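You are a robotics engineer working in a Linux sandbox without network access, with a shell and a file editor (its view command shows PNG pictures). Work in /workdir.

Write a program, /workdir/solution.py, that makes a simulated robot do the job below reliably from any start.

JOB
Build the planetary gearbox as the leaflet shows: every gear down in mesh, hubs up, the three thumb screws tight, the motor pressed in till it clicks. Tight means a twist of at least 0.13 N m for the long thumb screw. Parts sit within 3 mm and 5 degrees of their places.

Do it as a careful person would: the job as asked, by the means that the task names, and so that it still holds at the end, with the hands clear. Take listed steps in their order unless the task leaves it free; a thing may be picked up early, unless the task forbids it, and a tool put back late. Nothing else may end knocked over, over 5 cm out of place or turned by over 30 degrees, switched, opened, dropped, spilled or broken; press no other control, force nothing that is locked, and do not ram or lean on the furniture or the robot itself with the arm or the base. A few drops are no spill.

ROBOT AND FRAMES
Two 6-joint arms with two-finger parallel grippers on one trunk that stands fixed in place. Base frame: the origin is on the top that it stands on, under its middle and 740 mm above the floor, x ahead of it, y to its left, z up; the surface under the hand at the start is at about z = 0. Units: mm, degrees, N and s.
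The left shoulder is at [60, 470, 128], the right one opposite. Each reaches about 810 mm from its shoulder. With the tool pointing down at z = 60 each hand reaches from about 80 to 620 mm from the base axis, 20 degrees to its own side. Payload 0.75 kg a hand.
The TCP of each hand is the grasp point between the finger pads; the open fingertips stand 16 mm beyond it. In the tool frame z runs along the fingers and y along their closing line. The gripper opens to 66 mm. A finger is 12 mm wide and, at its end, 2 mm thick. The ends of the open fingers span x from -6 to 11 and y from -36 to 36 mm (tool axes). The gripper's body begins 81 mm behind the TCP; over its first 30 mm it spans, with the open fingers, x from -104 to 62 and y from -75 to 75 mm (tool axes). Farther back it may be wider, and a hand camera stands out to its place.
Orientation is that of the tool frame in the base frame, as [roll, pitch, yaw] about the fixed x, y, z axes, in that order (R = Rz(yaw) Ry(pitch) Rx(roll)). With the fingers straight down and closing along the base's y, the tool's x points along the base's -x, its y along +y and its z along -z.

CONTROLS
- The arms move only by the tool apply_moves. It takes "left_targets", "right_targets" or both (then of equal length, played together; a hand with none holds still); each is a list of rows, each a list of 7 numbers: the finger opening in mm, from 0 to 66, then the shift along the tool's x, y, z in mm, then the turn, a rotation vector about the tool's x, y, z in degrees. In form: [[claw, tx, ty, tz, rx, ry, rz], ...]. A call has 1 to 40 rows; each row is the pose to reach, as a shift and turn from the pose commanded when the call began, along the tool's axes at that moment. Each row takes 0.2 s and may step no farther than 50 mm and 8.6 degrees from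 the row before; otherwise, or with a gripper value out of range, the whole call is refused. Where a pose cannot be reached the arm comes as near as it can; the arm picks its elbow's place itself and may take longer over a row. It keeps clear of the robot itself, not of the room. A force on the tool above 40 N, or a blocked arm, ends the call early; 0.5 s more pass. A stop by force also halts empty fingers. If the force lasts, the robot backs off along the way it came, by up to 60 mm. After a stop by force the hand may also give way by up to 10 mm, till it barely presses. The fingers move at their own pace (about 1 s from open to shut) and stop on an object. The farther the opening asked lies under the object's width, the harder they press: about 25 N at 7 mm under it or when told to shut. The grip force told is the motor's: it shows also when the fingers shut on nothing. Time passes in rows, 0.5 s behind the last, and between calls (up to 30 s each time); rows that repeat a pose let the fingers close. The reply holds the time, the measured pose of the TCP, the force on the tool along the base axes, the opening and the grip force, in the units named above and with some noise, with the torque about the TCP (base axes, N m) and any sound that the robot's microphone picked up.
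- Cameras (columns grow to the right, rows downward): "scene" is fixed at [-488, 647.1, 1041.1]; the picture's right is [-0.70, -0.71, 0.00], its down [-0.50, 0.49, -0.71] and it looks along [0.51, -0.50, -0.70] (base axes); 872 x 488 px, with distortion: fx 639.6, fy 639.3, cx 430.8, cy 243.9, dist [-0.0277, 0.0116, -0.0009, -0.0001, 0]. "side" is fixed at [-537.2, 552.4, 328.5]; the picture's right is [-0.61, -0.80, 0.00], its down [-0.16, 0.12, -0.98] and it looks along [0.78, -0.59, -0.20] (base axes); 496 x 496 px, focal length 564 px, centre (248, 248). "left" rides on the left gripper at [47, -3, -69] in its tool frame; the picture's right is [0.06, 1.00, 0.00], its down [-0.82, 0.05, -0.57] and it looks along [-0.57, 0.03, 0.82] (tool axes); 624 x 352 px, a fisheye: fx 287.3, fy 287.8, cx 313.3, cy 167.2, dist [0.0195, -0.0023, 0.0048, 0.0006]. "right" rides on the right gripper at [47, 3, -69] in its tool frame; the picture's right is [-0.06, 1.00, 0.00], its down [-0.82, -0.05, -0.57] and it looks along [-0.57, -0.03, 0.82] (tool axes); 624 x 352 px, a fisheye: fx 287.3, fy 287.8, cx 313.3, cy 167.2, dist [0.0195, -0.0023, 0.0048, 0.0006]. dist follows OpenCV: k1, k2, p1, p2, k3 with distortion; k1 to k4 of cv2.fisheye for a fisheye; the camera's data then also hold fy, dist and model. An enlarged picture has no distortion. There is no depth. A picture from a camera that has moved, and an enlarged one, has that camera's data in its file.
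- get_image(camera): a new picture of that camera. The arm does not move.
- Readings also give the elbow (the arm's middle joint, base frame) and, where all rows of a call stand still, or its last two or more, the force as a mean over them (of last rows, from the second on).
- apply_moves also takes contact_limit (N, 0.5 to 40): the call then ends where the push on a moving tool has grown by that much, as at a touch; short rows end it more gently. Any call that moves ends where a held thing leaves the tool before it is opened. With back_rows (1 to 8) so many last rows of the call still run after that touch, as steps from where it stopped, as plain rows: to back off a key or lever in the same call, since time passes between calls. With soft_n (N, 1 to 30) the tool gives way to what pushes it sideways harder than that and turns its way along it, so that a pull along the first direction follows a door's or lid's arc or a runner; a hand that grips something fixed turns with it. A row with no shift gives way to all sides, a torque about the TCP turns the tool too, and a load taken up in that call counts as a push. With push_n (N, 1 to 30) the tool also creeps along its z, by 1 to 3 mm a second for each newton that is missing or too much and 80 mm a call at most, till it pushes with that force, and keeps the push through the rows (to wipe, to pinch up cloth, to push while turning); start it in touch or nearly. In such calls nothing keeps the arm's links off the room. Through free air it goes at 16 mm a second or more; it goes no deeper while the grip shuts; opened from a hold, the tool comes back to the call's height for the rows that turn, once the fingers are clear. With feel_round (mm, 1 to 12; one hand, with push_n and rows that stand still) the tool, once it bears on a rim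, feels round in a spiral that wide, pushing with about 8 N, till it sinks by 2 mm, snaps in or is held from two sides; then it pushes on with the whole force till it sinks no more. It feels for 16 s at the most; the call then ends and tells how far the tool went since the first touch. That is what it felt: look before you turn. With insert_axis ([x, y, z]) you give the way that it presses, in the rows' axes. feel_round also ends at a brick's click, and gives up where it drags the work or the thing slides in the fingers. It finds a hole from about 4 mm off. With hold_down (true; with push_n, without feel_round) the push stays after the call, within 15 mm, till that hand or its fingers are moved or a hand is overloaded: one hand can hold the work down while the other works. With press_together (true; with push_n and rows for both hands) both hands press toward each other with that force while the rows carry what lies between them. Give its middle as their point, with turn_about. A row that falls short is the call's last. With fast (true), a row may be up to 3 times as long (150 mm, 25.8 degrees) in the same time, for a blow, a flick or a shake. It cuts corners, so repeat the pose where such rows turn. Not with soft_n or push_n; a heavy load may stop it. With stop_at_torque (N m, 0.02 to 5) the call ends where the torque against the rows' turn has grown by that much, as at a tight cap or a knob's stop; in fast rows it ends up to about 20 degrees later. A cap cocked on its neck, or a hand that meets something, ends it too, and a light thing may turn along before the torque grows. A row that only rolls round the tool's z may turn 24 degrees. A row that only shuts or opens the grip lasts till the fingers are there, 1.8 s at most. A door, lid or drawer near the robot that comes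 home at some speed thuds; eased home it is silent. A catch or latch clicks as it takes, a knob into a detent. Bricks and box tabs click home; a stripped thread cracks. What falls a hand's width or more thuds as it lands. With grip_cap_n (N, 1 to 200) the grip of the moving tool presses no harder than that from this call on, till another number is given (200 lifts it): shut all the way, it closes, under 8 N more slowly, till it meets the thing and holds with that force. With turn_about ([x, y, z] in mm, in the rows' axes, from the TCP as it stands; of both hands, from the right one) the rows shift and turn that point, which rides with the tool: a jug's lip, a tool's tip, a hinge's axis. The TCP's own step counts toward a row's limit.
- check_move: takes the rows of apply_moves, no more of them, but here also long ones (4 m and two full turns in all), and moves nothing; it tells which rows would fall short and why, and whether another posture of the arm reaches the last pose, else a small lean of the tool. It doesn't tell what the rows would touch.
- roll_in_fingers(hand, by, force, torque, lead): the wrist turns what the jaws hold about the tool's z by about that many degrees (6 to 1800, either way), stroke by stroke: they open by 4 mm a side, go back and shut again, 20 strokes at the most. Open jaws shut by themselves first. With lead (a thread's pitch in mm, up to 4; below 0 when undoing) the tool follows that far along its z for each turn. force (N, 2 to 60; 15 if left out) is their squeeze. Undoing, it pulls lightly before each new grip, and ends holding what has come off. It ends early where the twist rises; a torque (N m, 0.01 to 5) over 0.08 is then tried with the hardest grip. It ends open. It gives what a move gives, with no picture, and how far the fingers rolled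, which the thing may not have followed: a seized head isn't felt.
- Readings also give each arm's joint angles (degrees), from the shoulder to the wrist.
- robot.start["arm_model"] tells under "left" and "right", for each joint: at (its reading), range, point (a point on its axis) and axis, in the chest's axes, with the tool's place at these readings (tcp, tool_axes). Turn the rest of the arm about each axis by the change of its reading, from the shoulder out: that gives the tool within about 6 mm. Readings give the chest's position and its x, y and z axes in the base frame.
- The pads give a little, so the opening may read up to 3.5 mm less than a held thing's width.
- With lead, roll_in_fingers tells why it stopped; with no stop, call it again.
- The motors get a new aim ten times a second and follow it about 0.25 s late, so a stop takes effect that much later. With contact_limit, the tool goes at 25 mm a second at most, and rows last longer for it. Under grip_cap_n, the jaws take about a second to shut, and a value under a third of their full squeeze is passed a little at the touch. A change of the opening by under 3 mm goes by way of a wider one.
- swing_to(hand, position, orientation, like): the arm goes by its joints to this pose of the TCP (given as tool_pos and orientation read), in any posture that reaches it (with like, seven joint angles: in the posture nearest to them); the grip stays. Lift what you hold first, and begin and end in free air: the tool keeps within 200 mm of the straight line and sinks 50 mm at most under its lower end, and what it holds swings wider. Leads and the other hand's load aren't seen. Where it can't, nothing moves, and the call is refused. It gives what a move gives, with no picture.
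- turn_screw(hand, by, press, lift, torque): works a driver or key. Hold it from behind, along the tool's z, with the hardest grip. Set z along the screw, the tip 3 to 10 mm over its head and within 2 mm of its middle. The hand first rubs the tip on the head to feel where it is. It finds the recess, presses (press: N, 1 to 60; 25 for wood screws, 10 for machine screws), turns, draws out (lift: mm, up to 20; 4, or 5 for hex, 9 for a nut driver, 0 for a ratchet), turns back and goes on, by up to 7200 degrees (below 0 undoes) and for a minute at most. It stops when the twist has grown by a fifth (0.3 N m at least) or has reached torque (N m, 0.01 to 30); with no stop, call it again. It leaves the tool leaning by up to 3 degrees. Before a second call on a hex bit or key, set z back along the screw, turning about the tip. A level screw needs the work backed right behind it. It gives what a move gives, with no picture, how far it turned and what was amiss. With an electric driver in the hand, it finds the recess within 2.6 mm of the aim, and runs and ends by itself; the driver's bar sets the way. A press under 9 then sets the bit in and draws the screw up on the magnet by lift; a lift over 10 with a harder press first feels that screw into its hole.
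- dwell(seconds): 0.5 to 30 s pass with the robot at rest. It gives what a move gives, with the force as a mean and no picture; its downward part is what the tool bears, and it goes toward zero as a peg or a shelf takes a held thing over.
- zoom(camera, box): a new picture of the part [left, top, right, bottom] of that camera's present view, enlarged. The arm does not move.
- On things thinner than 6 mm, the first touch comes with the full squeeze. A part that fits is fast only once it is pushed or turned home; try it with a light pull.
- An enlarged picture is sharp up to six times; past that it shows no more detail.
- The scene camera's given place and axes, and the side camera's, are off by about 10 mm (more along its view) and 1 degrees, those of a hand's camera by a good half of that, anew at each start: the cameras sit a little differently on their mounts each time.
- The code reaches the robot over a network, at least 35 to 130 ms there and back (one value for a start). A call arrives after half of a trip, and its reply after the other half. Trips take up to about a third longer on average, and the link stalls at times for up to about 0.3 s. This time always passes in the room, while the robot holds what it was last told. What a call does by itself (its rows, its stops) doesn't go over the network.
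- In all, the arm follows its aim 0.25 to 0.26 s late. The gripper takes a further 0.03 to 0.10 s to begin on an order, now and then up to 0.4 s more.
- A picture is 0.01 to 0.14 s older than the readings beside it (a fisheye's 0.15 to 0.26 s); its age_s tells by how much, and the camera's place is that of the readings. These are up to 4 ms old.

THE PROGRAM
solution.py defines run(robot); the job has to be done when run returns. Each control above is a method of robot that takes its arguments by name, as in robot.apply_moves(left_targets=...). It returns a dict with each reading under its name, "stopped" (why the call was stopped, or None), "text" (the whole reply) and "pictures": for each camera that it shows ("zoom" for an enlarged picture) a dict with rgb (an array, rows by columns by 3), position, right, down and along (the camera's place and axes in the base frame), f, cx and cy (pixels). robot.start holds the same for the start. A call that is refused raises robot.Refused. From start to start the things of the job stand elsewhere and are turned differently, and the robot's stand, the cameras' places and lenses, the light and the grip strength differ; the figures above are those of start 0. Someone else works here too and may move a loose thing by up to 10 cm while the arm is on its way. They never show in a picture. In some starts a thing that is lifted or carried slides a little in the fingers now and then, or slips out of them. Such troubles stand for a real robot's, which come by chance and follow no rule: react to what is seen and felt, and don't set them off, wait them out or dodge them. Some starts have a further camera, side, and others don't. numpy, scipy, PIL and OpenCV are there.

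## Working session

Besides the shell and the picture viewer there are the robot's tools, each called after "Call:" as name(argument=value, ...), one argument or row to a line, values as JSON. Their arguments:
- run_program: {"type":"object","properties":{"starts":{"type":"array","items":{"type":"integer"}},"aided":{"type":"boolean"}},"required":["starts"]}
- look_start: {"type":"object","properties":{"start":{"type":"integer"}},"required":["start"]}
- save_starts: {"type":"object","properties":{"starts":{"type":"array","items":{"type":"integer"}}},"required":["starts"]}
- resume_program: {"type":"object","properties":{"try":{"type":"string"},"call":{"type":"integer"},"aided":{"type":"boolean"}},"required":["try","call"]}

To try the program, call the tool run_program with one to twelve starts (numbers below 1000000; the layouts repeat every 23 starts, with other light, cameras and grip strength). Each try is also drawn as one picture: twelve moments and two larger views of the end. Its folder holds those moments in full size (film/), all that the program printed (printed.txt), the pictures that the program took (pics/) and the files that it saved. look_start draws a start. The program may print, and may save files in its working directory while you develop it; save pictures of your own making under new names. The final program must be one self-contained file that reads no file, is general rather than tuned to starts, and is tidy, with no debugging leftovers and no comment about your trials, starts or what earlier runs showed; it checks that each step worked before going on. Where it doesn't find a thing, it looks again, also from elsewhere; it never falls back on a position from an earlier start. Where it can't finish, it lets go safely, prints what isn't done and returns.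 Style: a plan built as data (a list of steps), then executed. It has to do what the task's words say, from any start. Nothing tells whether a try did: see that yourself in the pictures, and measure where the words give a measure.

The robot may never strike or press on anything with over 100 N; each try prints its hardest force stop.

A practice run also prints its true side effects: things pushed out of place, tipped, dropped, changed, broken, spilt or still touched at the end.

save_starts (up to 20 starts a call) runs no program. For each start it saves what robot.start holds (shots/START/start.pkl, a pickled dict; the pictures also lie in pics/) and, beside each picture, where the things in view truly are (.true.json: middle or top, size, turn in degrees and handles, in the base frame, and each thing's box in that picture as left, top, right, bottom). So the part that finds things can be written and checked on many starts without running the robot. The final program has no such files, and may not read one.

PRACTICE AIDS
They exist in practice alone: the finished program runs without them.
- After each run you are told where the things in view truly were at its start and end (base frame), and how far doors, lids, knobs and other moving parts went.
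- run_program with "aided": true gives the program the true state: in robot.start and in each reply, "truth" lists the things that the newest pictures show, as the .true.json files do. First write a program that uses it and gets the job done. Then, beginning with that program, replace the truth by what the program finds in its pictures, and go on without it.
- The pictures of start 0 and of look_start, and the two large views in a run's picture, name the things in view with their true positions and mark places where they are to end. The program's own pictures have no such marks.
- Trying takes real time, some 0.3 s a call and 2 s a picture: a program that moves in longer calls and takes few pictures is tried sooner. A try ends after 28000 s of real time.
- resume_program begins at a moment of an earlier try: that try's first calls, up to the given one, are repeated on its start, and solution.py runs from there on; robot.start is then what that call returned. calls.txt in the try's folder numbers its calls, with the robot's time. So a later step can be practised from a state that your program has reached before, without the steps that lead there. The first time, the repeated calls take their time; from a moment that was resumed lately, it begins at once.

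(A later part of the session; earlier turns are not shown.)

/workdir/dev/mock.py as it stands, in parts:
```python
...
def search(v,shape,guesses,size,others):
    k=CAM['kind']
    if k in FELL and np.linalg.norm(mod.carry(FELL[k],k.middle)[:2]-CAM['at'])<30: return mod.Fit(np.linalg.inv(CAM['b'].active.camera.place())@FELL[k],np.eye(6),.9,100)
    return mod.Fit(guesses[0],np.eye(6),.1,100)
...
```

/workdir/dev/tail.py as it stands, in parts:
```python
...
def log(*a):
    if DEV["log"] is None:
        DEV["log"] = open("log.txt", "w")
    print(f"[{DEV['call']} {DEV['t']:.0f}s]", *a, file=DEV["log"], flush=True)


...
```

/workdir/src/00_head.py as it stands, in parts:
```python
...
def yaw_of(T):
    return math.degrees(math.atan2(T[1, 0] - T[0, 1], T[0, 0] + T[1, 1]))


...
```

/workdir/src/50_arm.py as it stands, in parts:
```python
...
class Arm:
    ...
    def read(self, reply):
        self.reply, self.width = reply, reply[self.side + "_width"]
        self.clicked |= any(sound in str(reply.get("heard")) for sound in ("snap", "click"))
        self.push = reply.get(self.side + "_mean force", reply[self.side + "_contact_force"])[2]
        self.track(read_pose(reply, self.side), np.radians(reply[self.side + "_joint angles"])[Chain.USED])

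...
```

View /workdir/runs/028_start110/film.png

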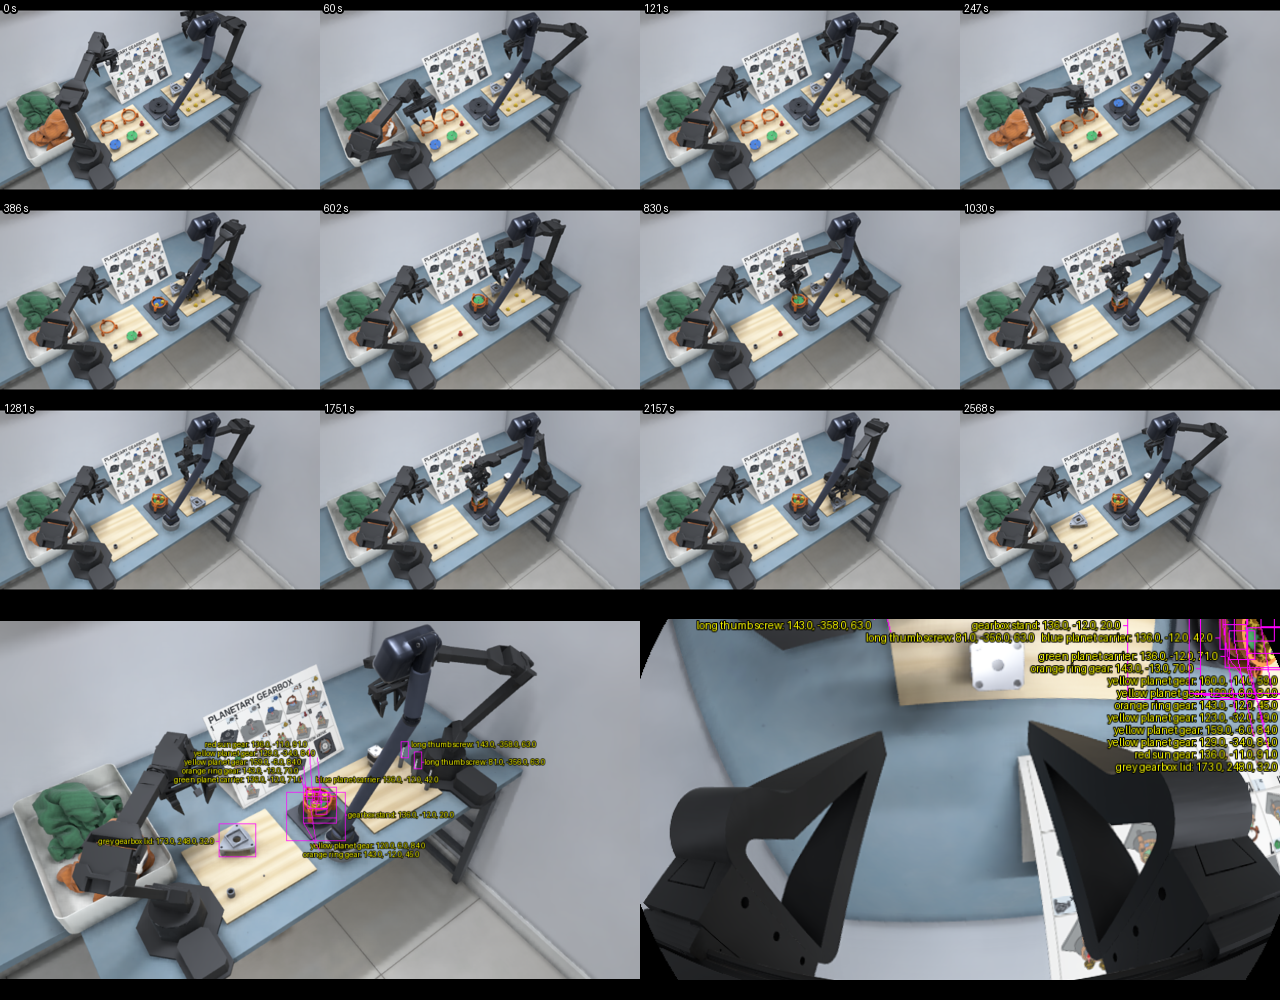

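```bash
cd /workdir; cat dev/lg.sh; f=runs/028_start110/log.txt; awk -F'[[ ]' '$2>=252 && $2<=281' $f | grep -v "\* apply_moves {'stops so far\|\* swing" | cut -c1-200; echo; grep "=====\|TROUBLE\|recover \|sits \|set down" $f | awk -F'[[ ]' '$2>=280' | cut -c1-170 | head -50
```

```text
#!/bin/bash
# lg.sh RUN from to [extra grep -v]
grep -v "fit ring\|fit stand\|check_move${4:+\\|$4}" /workdir/runs/$1/log.txt | awk -v a=$2 -v b=$3 '{n=substr($1,2)+0; if (n>=a && n<=b) print}' | cut -c1-${W:-170}
[252 414s]       fit ring gear: 0.75 n493 paint 0.6 d [0.15 0.09 0.09] [ 0.05 -0.03 -0.  ] chi 0.5 f480 0.0s
[252 414s]       fit blue carrier: 0.74 n190 paint 1.0 d [-0.07  0.07 -0.28] [-0.26 -0.2   0.13] chi 2.1 f480 0.0s
[252 414s]       fit stand: 0.75 n296 paint 1.0 d [-0.03 -0.02  0.36] [ 0.05 -0.02  0.  ] chi 0.9 f480 0.0s
[252 414s] ===== 7 the green carrier between the planets real 957
[253 420s]   travel right to [ 200. -320.  205.] yaw 0 miss [-0.   -0.29 -1.83]
[255 420s]   choose_grip w 57.8 lean in part 0 take [ 44.64 232.06  28.45] facing -15 lean 0 put facing 42.97552046533555 cpu 61.1
[256 425s]   travel left to [ 44.64 232.06  70.9 ] yaw -15 miss [-0.2   2.65 -2.18]
[257 425s]       fit green carrier: 0.67 n462 paint 1.0 d [0.32 1.89 0.21] [ 0.14  0.03 -0.06] chi 1.2 f868 0.3s
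[257 425s]   resight [ 45.   233.35   9.11] yaw 0.1 tilt [-0.05  0.02]
[258 428s]   arrive   miss [-0.41 -0.04  0.16] turn [-0.02  0.14  0.09] F [-0.47 -1.    2.31]
[259 428s]       fit green carrier: 0.68 n485 paint 1.0 d [ 0.03 -0.05  0.08] [-0.01 -0.02  0.02] chi 0.2 f766 0.3s
[259 428s]   resight [ 45.03 233.3    9.17] yaw 0.1 tilt [-0.06  0.01]
[260 431s]   arrive   miss [ 0.02 -7.27  8.3 ] turn [-1.91  0.31  0.12] F [ 0.73  6.13 26.18]
[261 433s]    * apply_moves {'stopped': 'stopped in row 7 (left hand): the force on the tool passed its limit at 40 N (the readings are from after the stop); the commanded pose is now the measured one
[261 433s]   TROUBLE in arrive : the left arm did not get through: stopped in row 7 (left hand): the force on the tool passed its limit at 40 N (the readings are from after the stop); the commanded po
[261 433s]   recover False
[263 433s]   choose_grip w 57.8 lean in part 0 take [ 45.03 233.32  28.77] facing 15 lean 0 put facing -47.02939601664172 cpu 62.2
[267 438s]   travel left to [ 45.03 233.32  71.19] yaw 15 miss [-0.15 -1.13 -0.31]
[268 438s]       fit green carrier: 0.65 n472 paint 1.0 d [-0.05 -0.84  0.28] [-0.04  0.04 -0.77] chi 0.9 f878 0.4s
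[268 438s]   resight [ 45.04 232.67   9.32] yaw -0.6 tilt [-0.07  0.04]
[269 441s]   arrive   miss [ 1.03 -0.45  0.57] turn [-0.11 -0.04  0.02] F [-0.5  -1.53  2.21]
[270 441s]       fit green carrier: 0.65 n489 paint 1.0 d [-0.21  0.05 -0.1 ] [ 0.01 -0.03 -0.01] chi 0.3 f762 0.3s
[270 441s]   resight [ 44.82 232.72   9.26] yaw -0.6 tilt [-0.06  0.02]
[271 444s]   arrive   miss [-0.94 -2.03  0.22] turn [-0.1  -0.05  0.05] F [-0.47 -1.08  2.44]
[272 446s]   arrive   miss [ 0.48 -0.72  0.91] turn [-0.1  -0.05  0.06] F [-0.11 -0.73  2.58]
[273 448s]   arrive   miss [-0.64  0.26 -0.6 ] turn [-0.19  0.24  0.05] F [-0.21 -0.79  2.56]
[274 449s]   grip (45.8,) width 56.2 force 29.4 tips [ 44.38 233.12  28.16] F [-0.49  0.09  3.85]
[276 451s]       fit green carrier: 0.65 n460 paint 1.0 d [0.28 0.53 0.25] [-0.17 -0.14  0.08] chi 0.9 f687 0.3s
[276 451s]   inspect width 56.2 tips in part [-0.7  -0.21 18.68] [ -1.65  -0.04 -34.67] yaw -15.0 tilt [-0.08 -0.41]
[277 457s]    * apply_moves {'stopped': 'stopped in row 23 (left hand): the held thing left the tool; the commanded pose is now the measured one', 'stops so far': '1, the hardest at 40 N', 'stopped in
[277 457s]   TROUBLE in travel : the left arm did not get through: stopped in row 23 (left hand): the held thing left the tool; the commanded pose is now the measured one
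[278 458s]   grip (63.8,) width 64.0 force 0.0 tips [134.59  -6.14  88.95] F [-0.44  2.69 -2.21]
[279 461s]   offset green carrier [ 1.44  0.75 17.97] tilt 0.7 turn 0.1
[280 461s]       fit green carrier: 0.37 n464 paint 1.0 d [-0.48 -0.19  0.33] [-0.02  0.24  6.28] chi 4.1 f1106 0.4s
[280 461s]   offset green carrier [0.09 0.32 0.22] tilt 0.2 turn 6.1
[280 461s]   sits True
[280 461s]   recover True
[280 461s] ===== 8 the upper ring gear onto the lower real 1054

[280 461s]   sits True
[280 461s]   recover True
[280 461s] ===== 8 the upper ring gear onto the lower real 1054
[307 506s]   sits True
[308 506s] ===== 9 planet gear 4 onto the green carrier real 1172
[351 580s]   TROUBLE in inspect : the planet gear is not to be seen in the fingers
[358 597s]   set down at [  14.26 -141.29   11.48] yaw -14.9 tilt [0.14 0.11] tilt 0 lean 0 cpu 73
[358 597s]   recover False
[422 700s]   TROUBLE in inspect : the planet gear is not to be seen in the fingers
[430 719s]   set down at [  16.44 -139.51   10.55] yaw 60.2 tilt [-0.11 -0.17] tilt 0 lean 0 cpu 84
[430 719s]   recover False
[499 830s]   sits True
[500 830s] ===== 10 planet gear 5 onto the green carrier real 1999
[524 870s]   sits True
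[525 870s] ===== 11 planet gear 6 onto the green carrier real 2092
[553 919s]   sits True
[554 919s] ===== 12 the sun gear between the planets real 2211
[560 930s]   TROUBLE in resight : the sun gear is no longer where it was
[560 930s]   recover False
[601 1001s]   sits True
[602 1001s] ===== 13 the lid onto the ring gears real 2400
[678 1113s]   TROUBLE in insert : the lid does not go in
[685 1129s]   set down at [  14.6  -200.46   10.  ] yaw -0.6 tilt [-2.63 -0.59] tilt 3 lean 4 cpu 127
[685 1129s]   recover False
[767 1260s]   TROUBLE in insert : the lid does not go in
[774 1276s]   set down at [  13.87 -199.1     9.7 ] yaw 0.2 tilt [-0.8  -0.25] tilt 1 lean 4 cpu 151
[774 1276s]   recover False
[867 1432s]   TROUBLE in insert : the lid does not go in
[878 1457s]   set down at [  14.69 -199.47    9.59] yaw 0.1 tilt [-0.85 -1.24] tilt 2 lean 4 cpu 177
[878 1457s]   recover False
[967 1609s]   TROUBLE in insert : the lid does not go in
[975 1628s]   set down at [  14.55 -198.78    9.47] yaw -0.1 tilt [-0.7  -1.04] tilt 1 lean 4 cpu 210
[975 1628s]   recover False
[1065 1781s]   TROUBLE in insert : the lid does not go in
[1073 1799s]   set down at [  14.51 -199.46    9.66] yaw -0.1 tilt [-0.8  -1.53] tilt 2 lean 4 cpu 240
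[1073 1799s]   recover False
[1157 1938s]   TROUBLE in insert : the lid does not go in
[1166 1958s]   set down at [  15.04 -200.21   11.01] yaw -0.2 tilt [-2.4 -1.7] tilt 3 lean 4 cpu 268
[1166 1958s]   recover False
[1254 2104s]   TROUBLE in insert : the lid does not go in
[1262 2122s]   set down at [  14.07 -199.06    9.59] yaw 0.0 tilt [-0.62 -0.81] tilt 1 lean 4 cpu 295
[1262 2122s]   recover False
[1344 2256s]   TROUBLE in insert : the lid does not go in
[1351 2272s]   set down at [  14.67 -200.14   10.62] yaw -0.6 tilt [-3.02 -2.02] tilt 4 lean 4 cpu 322
[1351 2272s]   recover False
[1441 2425s]   TROUBLE in arrive : the right arm did not get through: stopped in row 7 (right hand): the held thing left the tool; the commanded pose is now the measured 
[1450 2433s]   sits False
[1450 2433s]   recover False
[1522 2545s]   TROUBLE in insert : the lid does not go in
[1530 2564s]   set down at [172.9  240.53   9.08] yaw 90.2 tilt [-1.13  0.36] tilt 1 lean 4 cpu 365
```

```bash
cd /workdir; W=150 dev/lg.sh 028_start110 615 648 "stops so far" | head -70; grep "fit ring\|fit stand" runs/028_start110/log.txt | awk '{n=substr($1,2)+0; if (n>=615 && n<=632) print}' | cut -c1-150
```

```text
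[615 1025s]       fit lid: 0.61 n832 paint 1.0 d [-0.32 -0.72 -0.21] [-0.02 -0.05  0.1 ] chi 1.0 f494 0.3s
[615 1025s]   inspect width 47.6 tips in part [ 0.27  0.07 36.77] [ -2.91  -0.06 -52.77] yaw 0.0 tilt [0.01 0.21]
[616 1030s]   travel right to [135.42 -10.31 131.59] yaw 13 miss [-1.1  -0.57 -0.47]
[617 1030s]       fit lid: 0.26 n827 paint 1.0 d [-0.4  -0.63 -0.43] [ 0.38 -0.23  0.21] chi 3.5 f494 0.1s
[618 1030s]       fit lid: 0.64 n841 paint 1.0 d [-0.36 -0.09 -6.57] [-0.13  0.56 -0.13] chi 2.6 f494 1.1s
[618 1030s]   inspect width 47.6 tips in part [ 0.25  0.06 43.24] [ -3.33  -0.15 -59.23] yaw -0.1 tilt [-0.13  0.77]
[619 1030s]       fit green carrier: 0.00 n0 paint 0.5 d [0. 0. 0.] [-0. -0. -0.] chi 0.0 f720 0.0s
[620 1034s]   arrive   miss [-0.59 -2.3  -0.57] turn [-0.31  0.08 -0.03] F [0.39 1.29 1.73]
[621 1036s]   arrive   miss [-0.23 -0.96  2.1 ] turn [ 0.07  0.26 -0.01] F [0.04 1.33 1.1 ]
[622 1038s]   arrive   miss [-0.74 -0.13  0.44] turn [-0.06 -0.07  0.08] F [0.02 0.58 1.93]
[623 1040s]   arrive   miss [0.41 0.71 0.03] turn [ 0.29  0.21 -0.02] F [0.09 0.87 1.8 ]
[624 1042s]   arrive   miss [ 0.37 -0.48 -1.44] turn [ 0.05 -0.05  0.05] F [-0.17  0.79  1.67]
[624 1042s]   offset lid [ 0.31 -0.53  5.56] tilt 0.1 turn 0.1
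[625 1044s]   sink 8.1 tips [135.98  -9.75 127.26] F [ 0.47  1.68 13.64]
[625 1044s]   offset lid [0.83 0.73 2.19] tilt 0.5 turn 0.0
[626 1044s]       fit lid: 0.64 n844 paint 1.0 d [-0.36 -0.55  0.5 ] [-0.68  0.44 -0.04] chi 1.5 f521 0.1s
[626 1044s]   inspect width 47.6 tips in part [ 0.22  0.11 42.92] [ -3.61  -0.69 -58.9 ] yaw -0.1 tilt [-0.79  1.19]
[627 1044s]       fit green carrier: 0.00 n0 paint 0.5 d [0. 0. 0.] [-0. -0.  0.] chi 0.0 f693 0.1s
[627 1044s]   offset lid [1.1  0.82 2.88] tilt 0.3 turn 0.3
[628 1047s]   travel right to [135.47 -10.27 137.74] yaw 13 miss [ 0.64 -1.53 -1.47]
[629 1047s]       fit lid: 0.63 n844 paint 1.0 d [-0.08 -0.03  0.21] [-0.06  0.03 -0.  ] chi 0.4 f520 0.1s
[629 1047s]   inspect width 47.6 tips in part [ 0.24  0.1  42.79] [ -3.65  -0.73 -58.77] yaw -0.2 tilt [-0.85  1.22]
[630 1047s]       fit green carrier: 0.00 n0 paint 0.5 d [0. 0. 0.] [ 0. -0.  0.] chi 0.0 f726 0.1s
[631 1050s]   arrive   miss [ 0.4   1.93 -0.31] turn [-0.13  0.07 -0.01] F [0.36 1.15 1.68]
[632 1052s]   arrive   miss [ 1.53  0.41 -2.24] turn [-0.2  -0.05 -0.04] F [0.27 1.46 1.1 ]
[633 1054s]   arrive   miss [-1.15 -0.84  1.24] turn [ 0.16 -0.27  0.16] F [0.32 1.11 1.78]
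[634 1056s]   arrive   miss [-1.08 -1.31  0.53] turn [ 0.05  0.22 -0.04] F [0.52 0.63 2.11]
[635 1058s]   arrive   miss [-0.01 -2.39 -1.63] turn [-0.2  -0.05 -0.07] F [0.3  1.4  1.65]
[636 1060s]   arrive   miss [ 0.85 -0.22  1.06] turn [ 0.27  0.16 -0.14] F [0.08 0.82 1.66]
[637 1062s]   arrive   miss [ 0.11 -0.42 -0.5 ] turn [ 0.03 -0.1   0.13] F [0.17 1.43 1.93]
[637 1062s]   offset lid [ 0.1  -0.43  6.5 ] tilt 0.1 turn 0.1
[638 1063s]   sink 9.0 tips [135.12  -9.9  127.52] F [ 0.16 -0.55  9.68]
[638 1063s]   offset lid [-0.01  0.63  2.9 ] tilt 0.4 turn 0.1
[639 1063s]       fit lid: 0.63 n845 paint 1.0 d [-0.46 -0.15  0.12] [-0.19  0.56  0.  ] chi 0.8 f519 0.1s
[639 1063s]   inspect width 47.6 tips in part [ 0.27  0.1  42.73] [ -4.08  -0.88 -58.69] yaw -0.1 tilt [-1.04  1.76]
[640 1063s]       fit green carrier: 0.00 n0 paint 0.5 d [-0. -0.  0.] [0. 0. 0.] chi 0.0 f698 0.1s
[640 1063s]   offset lid [-0.11  0.9   3.11] tilt 0.2 turn 0.1
[641 1066s]   travel right to [135.45 -10.31 137.55] yaw 12 miss [-1.55 -0.4   0.21]
[642 1066s]       fit lid: 0.63 n845 paint 1.0 d [-0.03 -0.06  0.09] [-0.09  0.02 -0.01] chi 0.2 f518 0.1s
[642 1066s]   inspect width 47.6 tips in part [ 0.27  0.1  42.68] [ -4.1   -0.94 -58.64] yaw -0.2 tilt [-1.13  1.78]
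[643 1066s]       fit green carrier: 0.00 n0 paint 0.5 d [0. 0. 0.] [-0.  0.  0.] chi 0.0 f738 0.1s
[644 1069s]   arrive   miss [-0.83  0.86  0.3 ] turn [ 0.15 -0.22  0.02] F [0.21 0.91 1.63]
[645 1071s]   arrive   miss [0.99 0.49 2.16] turn [-0.03  0.14 -0.17] F [0.24 0.71 1.71]
[646 1073s]   arrive   miss [-0.95  0.52  0.42] turn [-0.08 -0.08  0.1 ] F [-0.12  0.76  1.47]
[647 1075s]   arrive   miss [0.35 0.34 0.66] turn [ 0.22 -0.02  0.  ] F [0.33 0.98 1.67]
[648 1077s]   arrive   miss [-0.69  0.18 -0.23] turn [-0.02  0.13 -0.01] F [0.26 0.77 1.63]
[619 1030s]       fit ring gear: 0.57 n111 paint 0.2 d [0.16 0.29 0.3 ] [ 0.12  0.01 -0.29] chi 0.9 f720 0.2s
[619 1030s]       fit ring gear: 0.27 n30 paint 0.5 d [ 0.09 -0.1  -0.07] [ 0.   -0.01 -0.11] chi 0.5 f720 0.0s
[619 1030s]       fit stand: 0.36 n135 paint 1.0 d [-0.23 -0.06  0.37] [-0.01  0.02  0.05] chi 0.8 f720 0.0s
[627 1044s]       fit ring gear: 0.45 n158 paint 0.5 d [0.15 0.21 0.31] [ 0.05  0.08 -0.06] chi 0.9 f693 0.1s
[627 1044s]       fit ring gear: 0.45 n22 paint 0.5 d [ 0.16 -0.09 -0.11] [ 0.02  0.02 -0.02] chi 0.6 f693 0.0s
[627 1044s]       fit stand: 0.34 n141 paint 1.0 d [-0.18 -0.04 -0.12] [ 0.06  0.01 -0.28] chi 1.4 f693 0.0s
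[630 1047s]       fit ring gear: 0.45 n171 paint 0.5 d [-0.27 -0.06  0.25] [-0.02  0.01  0.05] chi 0.6 f726 0.1s
[630 1047s]       fit ring gear: 0.37 n36 paint 0.5 d [ 0.19 -0.1  -0.1 ] [ 0.03  0.05 -0.1 ] chi 0.7 f726 0.0s
[630 1047s]       fit stand: 0.36 n134 paint 1.0 d [-0.14  0.    0.29] [ 0.    0.01 -0.03] chi 0.6 f726 0.0s
```

```bash
cd /workdir; cat dev/sub.py dev/eng.py dev/show.py dev/ovs.py dev/one.py | cut -c1-220; sed -n '120,200p' dev/tail.py | cut -c1-200; ls runs/028_start110/ | head -40
```

```text
def sub(p,*pairs):
    p='/workdir/'+p; s=open(p).read()
    for a,b in pairs:
        assert s.count(a)==1,(p,a,s.count(a)); s=s.replace(a,b)
    open(p,'w').write(s)
import pickle,glob,sys,time,json,os,types
for f in sorted(glob.glob('/workdir/src/[0-5]*.py')): exec(open(f).read())
np.set_printoptions(precision=2,suppress=True,linewidth=200)
campose=camera_pose
KINDS={k.name:k for k in (STAND,*LOOSE)}
def overlay(v,items,sc=1.5,gam=.7):
    im=cv2.resize((255*(v.rgb/v.rgb.max())**gam).astype('uint8')[...,::-1],None,fx=sc,fy=sc,interpolation=cv2.INTER_CUBIC)
    for shape,T,others in items:
        _,P,t=v.samples(shape,T,others)
        if len(P)<2: continue
        px,n,_=v.normals(T,P,t); off,w=v.candidates(px,n,3); g=(w*np.exp(-.5*off**2)).max(1)
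        for p,gg in zip((px+.5)*sc-.5,g): cv2.circle(im,(int(p[0]*8),int(p[1]*8)),8,(0,255,0) if gg>.35 else (255,0,255),-1,cv2.LINE_AA,3)
    return im
def sheet(ims,name,cols=3):
    h=max(i.shape[0] for i in ims); w=max(i.shape[1] for i in ims)
    ims=[cv2.copyMakeBorder(i,0,h-i.shape[0],0,w-i.shape[1],cv2.BORDER_CONSTANT) for i in ims]
    while len(ims)%cols: ims.append(np.zeros_like(ims[0]))
    cv2.imwrite(name,np.vstack([np.hstack(ims[i:i+cols]) for i in range(0,len(ims),cols)]))
def calls(run):
    """call number -> (name, arguments, reply)"""
    f=open(run+'/calls.pkl','rb'); _,n,start=pickle.load(f); out={n:('start',{},start)}
    while True:
        try: c=pickle.load(f)
        except (EOFError,pickle.UnpicklingError): return out
        if not isinstance(c[2],str): n+=1; out[n]=c
def pic(c):
    p=dict(next(iter(c[2]['pictures'].values()))); p['rgb']=cv2.imdecode(p['rgb'],1); return p
"""show.py RUN call [call ...]: the pictures of these calls with the models as they were believed after the fits."""
exec(open('/workdir/dev/eng.py').read())
run='runs/'+sys.argv[1]; C=calls(run); V={v['call']:v for v in pickle.load(open(run+'/views.pkl','rb'))}; ims=[]
for n in map(int,sys.argv[2:]):
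    v=V[abs(n)]; items=[]
    for f in v['fits'] if n>0 else []:
        others=[(finger_shape(round(v['width'])),*f['others'][0][1:])]+[(KINDS[o[0]].shape,*o[1:]) for o in f['others'][1:] if o[0] in KINDS]
        items.append((KINDS[f['kind']].shape,f['T'],others))
    im=overlay(View(pic(C[abs(n)])),items,sc=float(os.environ.get('SC',1))); cv2.putText(im,str(n),(5,20),0,.6,(0,255,255),2); ims.append(im)
sheet(ims,'view/m1.png',min(3,len(ims)))
import sys,cv2,numpy as np
ims=[]
for a in sys.argv[2:]:
    s,n=a.split(':'); im=cv2.imread(f'/workdir/runs/{sys.argv[1]}_start{s}/ov/{int(n):04d}_search.jpg'); im=cv2.resize(im,(468,468),interpolation=cv2.INTER_AREA); cv2.putText(im,a,(5,20),0,.6,(0,255,255),2); ims.append(i
while len(ims)%4: ims.append(0*ims[0])
cv2.imwrite('/workdir/view/m1.png',np.vstack([np.hstack(ims[i:i+4]) for i in range(0,len(ims),4)]))
"""one.py PREFIX start:call ...: refits the first fit of these pictures with the present model; raw and overlaid"""
exec(open('/workdir/dev/eng.py').read())
top=[];bot=[]
for a in sys.argv[2:]:
    s,n=a.split(':'); n=int(n); run=f'runs/{sys.argv[1]}_start{s}'; C=calls(run); v={v['call']:v for v in pickle.load(open(run+'/views.pkl','rb'))}[n]; f=v['fits'][0]; k=KINDS[f['kind']]
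    view=View(pic(C[n])); others=[(finger_shape(round(v['width'])),*f['others'][0][1:])]+[(KINDS[o[0]].shape,*o[1:]) for o in f['others'][1:] if o[0] in KINDS]
    fit=view.fit(k.shape,f['T'],spread(2,2,3),others); print(a,k.name,'%.2f n%d paint %.2f'%(fit.score,fit.count,view.painted_share(k.shape,fit.T,others)))
    top.append(overlay(view,[],sc=1)); im=overlay(view,[(k.shape,fit.T,others)],sc=1)
    if len(k.shape.paint):
        for p in view.project(carry(fit.T,k.shape.paint))[view.unhidden(k.shape,fit.T,k.shape.paint,others)]:
            cv2.circle(im,tuple(p.astype(int)),3,(0,255,255),1)
    bot.append(im)
sheet(top+bot,'view/m1.png',len(top))
traced(Arm, "press", lambda arm, out, *a, **k: f"{a} tips {carry(arm.place(), TIP)} F {force(arm)}")
traced(Builder, "see_screw", lambda b, out, arm, screw: f"head in tool {carry(inv(arm.place()) @ screw.place(), (0, 0, 107))} in lid {b.belief.between(b.last(LID), screw)[0][:3, 3]}")
for _name in ("pick", "insert", "tighten", "press_home", "fit_part", "look_at_work", "find", "find_work", "set_down", "survey", "scan"):
    traced(Builder, _name)
traced(Builder, "choose_grip", lambda b, out, arm, part, seat: f"w {out[0].width} lean in part {lean_of(out[1]):.0f} take {carry(part.place() @ out[1], TIP)} facing {facing_of(part.place() @ out[1]):.
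traced(Builder, "recover", lambda b, out, seat: out)
traced(Builder, "sits", lambda b, out, *a: out)
traced(Cell, "travel", lambda cell, out, arm, goal, *a, **k: f"{arm.side} to {carry(goal, TIP)} yaw {yaw_of(goal @ DOWN):.0f} miss {arm.miss(goal)}")
traced(Cell, "survey", lambda cell, out, _: "".join(f"\n      {p.kind.name} {ypr(p.place())}" for p in cell.built + cell.loose))
traced(Cell, "gauge_camera", lambda cell, out, arm: f"{untwist(inv(arm.mount) @ arm.camera.local) * [1, 1, 1, 57.3, 57.3, 57.3]}")
traced(Cell, "gauge_arm", lambda cell, out, arm: f"{np.degrees(arm.chain.errors)} cam {untwist(inv(arm.mount) @ arm.camera.local) * [1, 1, 1, 57.3, 57.3, 57.3]} stand {ypr(cell.stand.place())}")


VIEWS = []
_picture = Arm.picture
def picture(self, *a, **k):
    view = _picture(self, *a, **k)
    view.record = dict(call=DEV["call"], side=self.side, camera=self.camera.place(), tool=self.place(), width=self.width, fits=[],
                       held=self.held.kind.name if self.held else None)
    VIEWS.append(view.record)
    return view
Arm.picture = picture

_observe = Cell.observe
def observe(self, arm, view, part, *a, **k):
    seen = _observe(self, arm, view, part, *a, **k)
    names = {id(kind.shape): kind.name for kind in (STAND, *LOOSE)}
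    view.record["fits"].append(dict(kind=part.kind.name, slot=part.slots.start, seen=seen, held=part is arm.held, built=part in self.built,
                                    T=inv(arm.camera.place()) @ part.place(), camera=arm.camera.place(), stand=self.stand.place() if self.stand else None,
                                    others=[(names.get(id(o[0]), "other"), *o[1:]) for o in self.screens(arm, part.place(), part)]))
    return seen
Cell.observe = observe


def finish():
    pickle.dump(VIEWS, open("views.pkl", "wb"))

_offset = Builder.offset
def offset(self, part, seat):
    out = _offset(self, part, seat)
    text = f"{part.kind.name} {out[0]} tilt {out[1]:.1f} turn {wrap(yaw_of(self.belief.between(self.last(seat.on), part)[0]) - yaw_of(self.poses_in(seat)[0]), seat.kind.shape.period or 1):.1f}"
    if DEV.get("offset") != text:
        log("  offset", text)
    DEV["offset"] = text
    return out
Builder.offset = offset
traced(Builder, "inspect", lambda b, out, arm: f"width {arm.width} tips in part {carry(inv(arm.held.local), TIP)} {ypr(DOWN @ arm.held.local)}")
traced(Builder, "resight", lambda b, out, arm, part: ypr(part.place()))
calls.pkl
calls.txt
film
film.png
log.txt
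ov
pics
printed.txt
solution.py
state_00_0.pkl
state_01_65.pkl
state_02_93.pkl
state_03_136.pkl
state_04_165.pkl
state_05_195.pkl
state_06_222.pkl
state_07_252.pkl
state_08_280.pkl
state_09_308.pkl
state_10_500.pkl
state_11_525.pkl
state_12_554.pkl
state_13_602.pkl
views.pkl
```

```bash
cd /workdir; python3 dev/show.py 028_start110 280 601 619 627 640 -640; grep "offset lid" runs/028_start110/log.txt | awk '{print $1,$5,$6,$7,$8,$9,$10,$11,$12}' | tr -d '[]' | awk '$4<4.2' | cut -c1-60 | awk 'NR%3==0' | head -40 | column -c 200
```

```text
bash: column: command not found
```

View /workdir/view/m1.png

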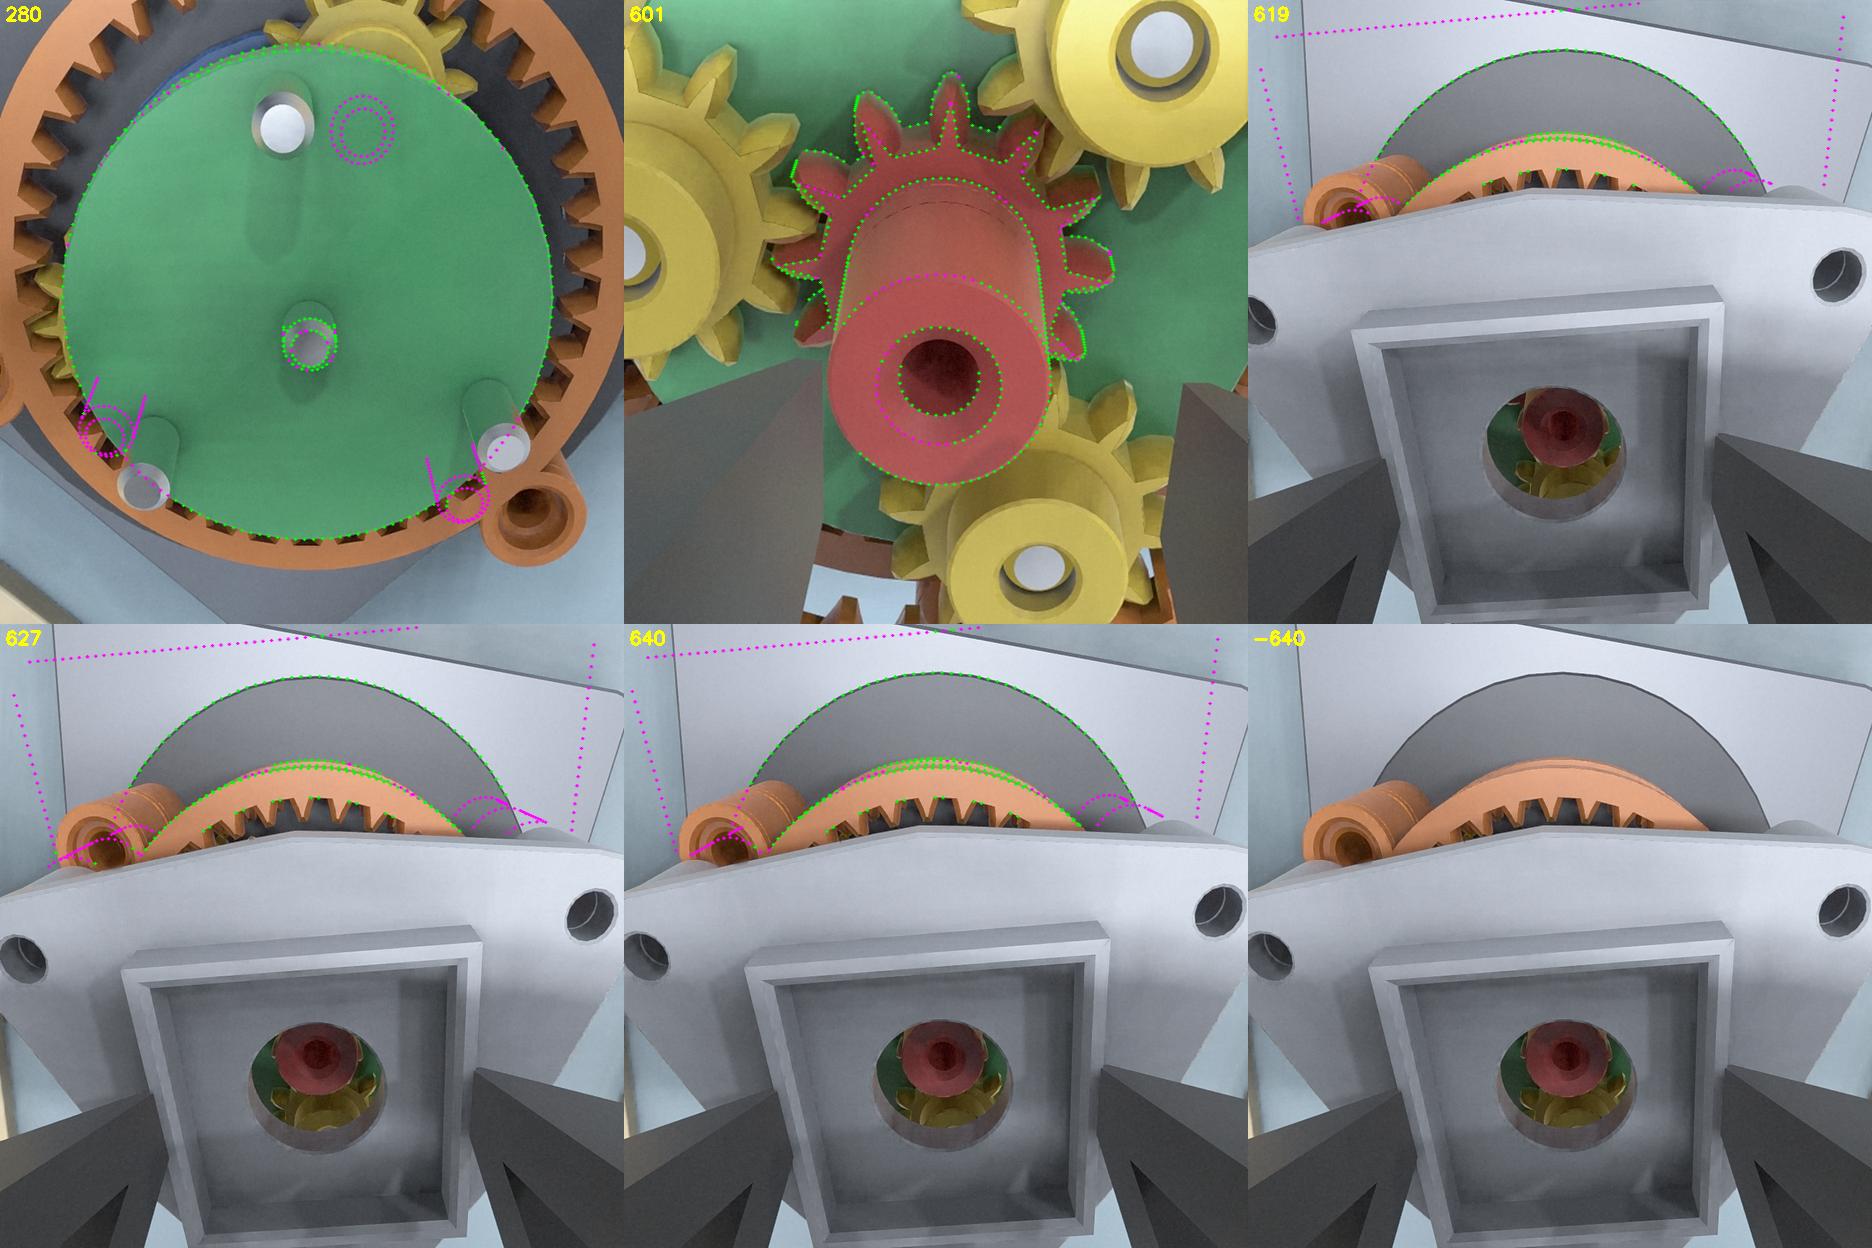

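```bash
cd /workdir; python3 - <<'EOF'
exec(open('/workdir/dev/eng.py').read())
V=pickle.load(open('runs/028_start110/views.pkl','rb')); last=None
for v in V:
    for f in v['fits']:
        y=yaw_of(f['stand'])
        if v['call']>270 and (last is None or abs(y-last)>0.8): print(v['call'],f['kind'],f['seen'],round(y,1))
        last=y
EOF
grep "fit green\|fit stand\|fit ring" runs/028_start110/log.txt | awk '{n=substr($1,2)+0; if (n>=296 && n<=325) print}' | cut -c1-130
```

```text
488 green carrier True 6.4
488 ring gear True 12.6
[297 493s]       fit ring gear: 0.70 n386 paint 0.9 d [-0.13  0.21  0.09] [ 0.17  0.04 -0.32] chi 0.8 f379 0.0s
[298 493s]       fit green carrier: 0.36 n360 paint 1.0 d [-0.11  0.   -0.02] [-0.01  0.19  2.56] chi 1.4 f377 0.4s
[298 493s]       fit ring gear: 0.66 n117 paint 1.0 d [0.34 0.23 0.04] [ 0.09 -0.   -0.1 ] chi 0.7 f377 0.0s
[298 493s]       fit stand: 0.75 n160 paint 1.0 d [-0.19  0.46  0.34] [ 0.05 -0.02  0.05] chi 1.9 f377 0.0s
[303 502s]       fit ring gear: 0.72 n374 paint 0.9 d [-0.08  0.01  0.12] [-0.1  -0.03 -0.19] chi 0.4 f378 0.0s
[304 502s]       fit green carrier: 0.34 n355 paint 1.0 d [ 0.35 -0.02 -0.11] [-0.05  0.   -2.71] chi 1.5 f376 0.0s
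[304 502s]       fit ring gear: 0.76 n55 paint 0.5 d [-0.18  0.23  0.06] [ 0.11 -0.   -0.17] chi 1.3 f376 0.0s
[304 502s]       fit stand: 0.78 n150 paint 1.0 d [-0.02  0.13  0.03] [ 0.05 -0.    0.12] chi 0.8 f376 0.0s
[307 506s]       fit ring gear: 0.74 n402 paint 0.8 d [-0.    0.12 -0.02] [ 0.21 -0.24 -0.07] chi 0.3 f452 0.3s
[308 506s]       fit ring gear: 0.74 n401 paint 0.8 d [-0.03 -0.03 -0.02] [0.02 0.01 0.  ] chi 0.2 f460 0.0s
[308 506s]       fit green carrier: 0.35 n367 paint 1.0 d [-0.14  0.08 -0.01] [-0.06 -0.04  2.39] chi 1.3 f460 0.0s
[308 506s]       fit ring gear: 0.71 n68 paint 0.5 d [-0.26  0.1   0.06] [ 0.08 -0.04 -0.06] chi 1.3 f460 0.0s
[308 506s]       fit stand: 0.81 n172 paint 1.0 d [-0.05  0.04  0.07] [-0.03 -0.03  0.08] chi 0.6 f460 0.0s
```

```bash
cd /workdir; awk '{n=substr($1,2)+0; if (n>=484 && n<=503) print}' runs/028_start110/log.txt | grep "fit \|offset" | cut -c1-130; python3 - <<'EOF'
import re,glob,collections,numpy as np
# scores of fits of built/held parts in good runs
S=collections.defaultdict(list)
for f in glob.glob('/workdir/runs/028_start*/log.txt'):
    if '110' in f: continue
    for l in open(f):
        if 'TUMBLE motor' in l: break
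        m=re.search(r'fit (\w+).*?: ([\d.]+) n(\d+)',l)
        if m and int(m[3])>=30: S[m[1]].append(float(m[2]))
for k,v in S.items(): print(k,len(v),np.percentile(v,[2,5,10,25,50]).round(2), (np.array(v)<.5).mean().round(2))
EOF
```

```text
[484 809s]       fit planet gear: 0.61 n303 paint 1.0 d [-0.    0.01 -0.06] [0.01 0.08 0.03] chi 0.2 f1634 0.3s
[485 809s]       fit ring gear: 0.64 n444 paint 0.4 d [0.96 1.43 1.14] [-0.73  0.42 -0.21] chi 6.3 f472 0.1s
[485 809s]       fit green carrier: 0.27 n320 paint 1.0 d [1.25 5.75 0.52] [ 0.06  0.08 -1.23] chi 6.7 f472 0.3s
[485 809s]       fit ring gear: 0.73 n58 paint 1.0 d [-0.14  0.01  0.8 ] [-0.02  0.07  0.01] chi 1.4 f472 0.1s
[485 809s]       fit stand: 0.76 n95 paint 1.0 d [ 0.04 -0.24 -0.65] [-0.11 -0.03  0.05] chi 1.5 f472 0.0s
[485 809s]   offset planet gear [1.78 7.12 9.06] tilt 2.3 turn 3.8
[487 812s]       fit planet gear: 0.58 n307 paint 1.0 d [-0.02  0.01  0.04] [0.06 0.01 0.02] chi 0.1 f1636 0.3s
[488 812s]       fit ring gear: 0.69 n465 paint 0.5 d [-1.08 -1.31 -1.05] [ 0.94 -0.5  -0.03] chi 6.5 f572 0.0s
[488 812s]       fit green carrier: 0.66 n292 paint 1.0 d [-0.24  0.16 -0.05] [-0.13  0.05 13.02] chi 4.6 f572 0.3s
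[488 812s]       fit ring gear: 0.43 n61 paint 0.5 d [-0.04 -0.34 -0.28] [-0.01 -0.04  6.13] chi 1.4 f572 0.3s
[488 812s]       fit stand: 0.06 n129 paint 1.0 d [-0.01  0.34  0.88] [ 0.14  0.05 -0.09] chi 2.0 f572 0.0s
[491 820s]   offset planet gear [ 0.28  0.84 17.67] tilt 0.2 turn -4.9
[492 822s]   offset planet gear [-0.47  1.82 11.79] tilt 0.2 turn -5.2
[493 823s]   offset planet gear [ 0.28 -0.82  6.23] tilt 0.2 turn -5.1
[494 825s]   offset planet gear [0.07 1.08 0.04] tilt 0.0 turn -5.1
[495 825s]       fit planet gear: 0.60 n259 paint 1.0 d [-0.01 -0.01  0.04] [-0.02  0.02  0.02] chi 0.1 f1636 0.3s
[496 825s]       fit ring gear: 0.33 n450 paint 0.6 d [ 0.4   0.2  -0.06] [ 0.04 -0.08  1.33] chi 2.0 f462 0.4s
[496 825s]       fit green carrier: 0.68 n311 paint 1.0 d [ 0.42  0.26 -0.08] [-0.8   0.41  1.34] chi 3.7 f462 0.0s
[496 825s]       fit ring gear: 0.54 n49 paint 0.9 d [-0.44  0.22 -0.12] [0.07 0.01 0.04] chi 2.1 f462 0.0s
[496 825s]       fit stand: 0.06 n78 paint 1.0 d [-0.01 -0.06  0.07] [-0.03  0.02 -0.12] chi 0.4 f462 0.0s
[496 825s]   offset planet gear [-0.09  0.32  0.09] tilt 0.6 turn -2.5
[499 830s]       fit planet gear: 0.62 n524 paint 1.0 d [ 0.87 -0.85  0.03] [-0.26 -0.08 -5.64] chi 2.3 f1634 0.4s
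[499 830s]   offset planet gear [-0.29 -0.48  0.04] tilt 0.5 turn -8.0
[500 830s]       fit ring gear: 0.30 n487 paint 0.6 d [-0.07  0.11 -0.15] [ 0.08 -0.08  1.22] chi 1.7 f572 0.1s
[500 830s]       fit green carrier: 0.67 n314 paint 1.0 d [-0.65 -0.29 -0.17] [ 0.29 -0.11 -0.77] chi 2.2 f572 0.0s
[500 830s]       fit ring gear: 0.51 n55 paint 1.0 d [ 0.76 -0.1  -0.42] [ 0.01  0.07 -0.03] chi 3.7 f572 0.0s
[500 830s]       fit stand: 0.20 n146 paint 1.0 d [0.13 0.02 0.36] [-0.02 -0.01 -0.42] chi 1.1 f572 0.0s
fingers 44 [0.8  0.8  0.8  0.85 0.88] 0.0
stand 579 [0.54 0.58 0.61 0.66 0.72] 0.01
ring 759 [0.54 0.59 0.62 0.66 0.71] 0.01
sun 125 [0.01 0.34 0.41 0.5  0.56] 0.25
lid 310 [0.1  0.13 0.15 0.19 0.57] 0.31
motor 202 [0.11 0.12 0.14 0.17 0.24] 0.78
blue 280 [0.2  0.23 0.46 0.55 0.61] 0.13
green 274 [0.16 0.39 0.48 0.53 0.58] 0.13
thumb 781 [0.1  0.12 0.13 0.17 0.42] 0.62
bearing 102 [0.15 0.2  0.27 0.5  0.67] 0.25
planet 532 [0.34 0.4  0.43 0.47 0.54] 0.33
```

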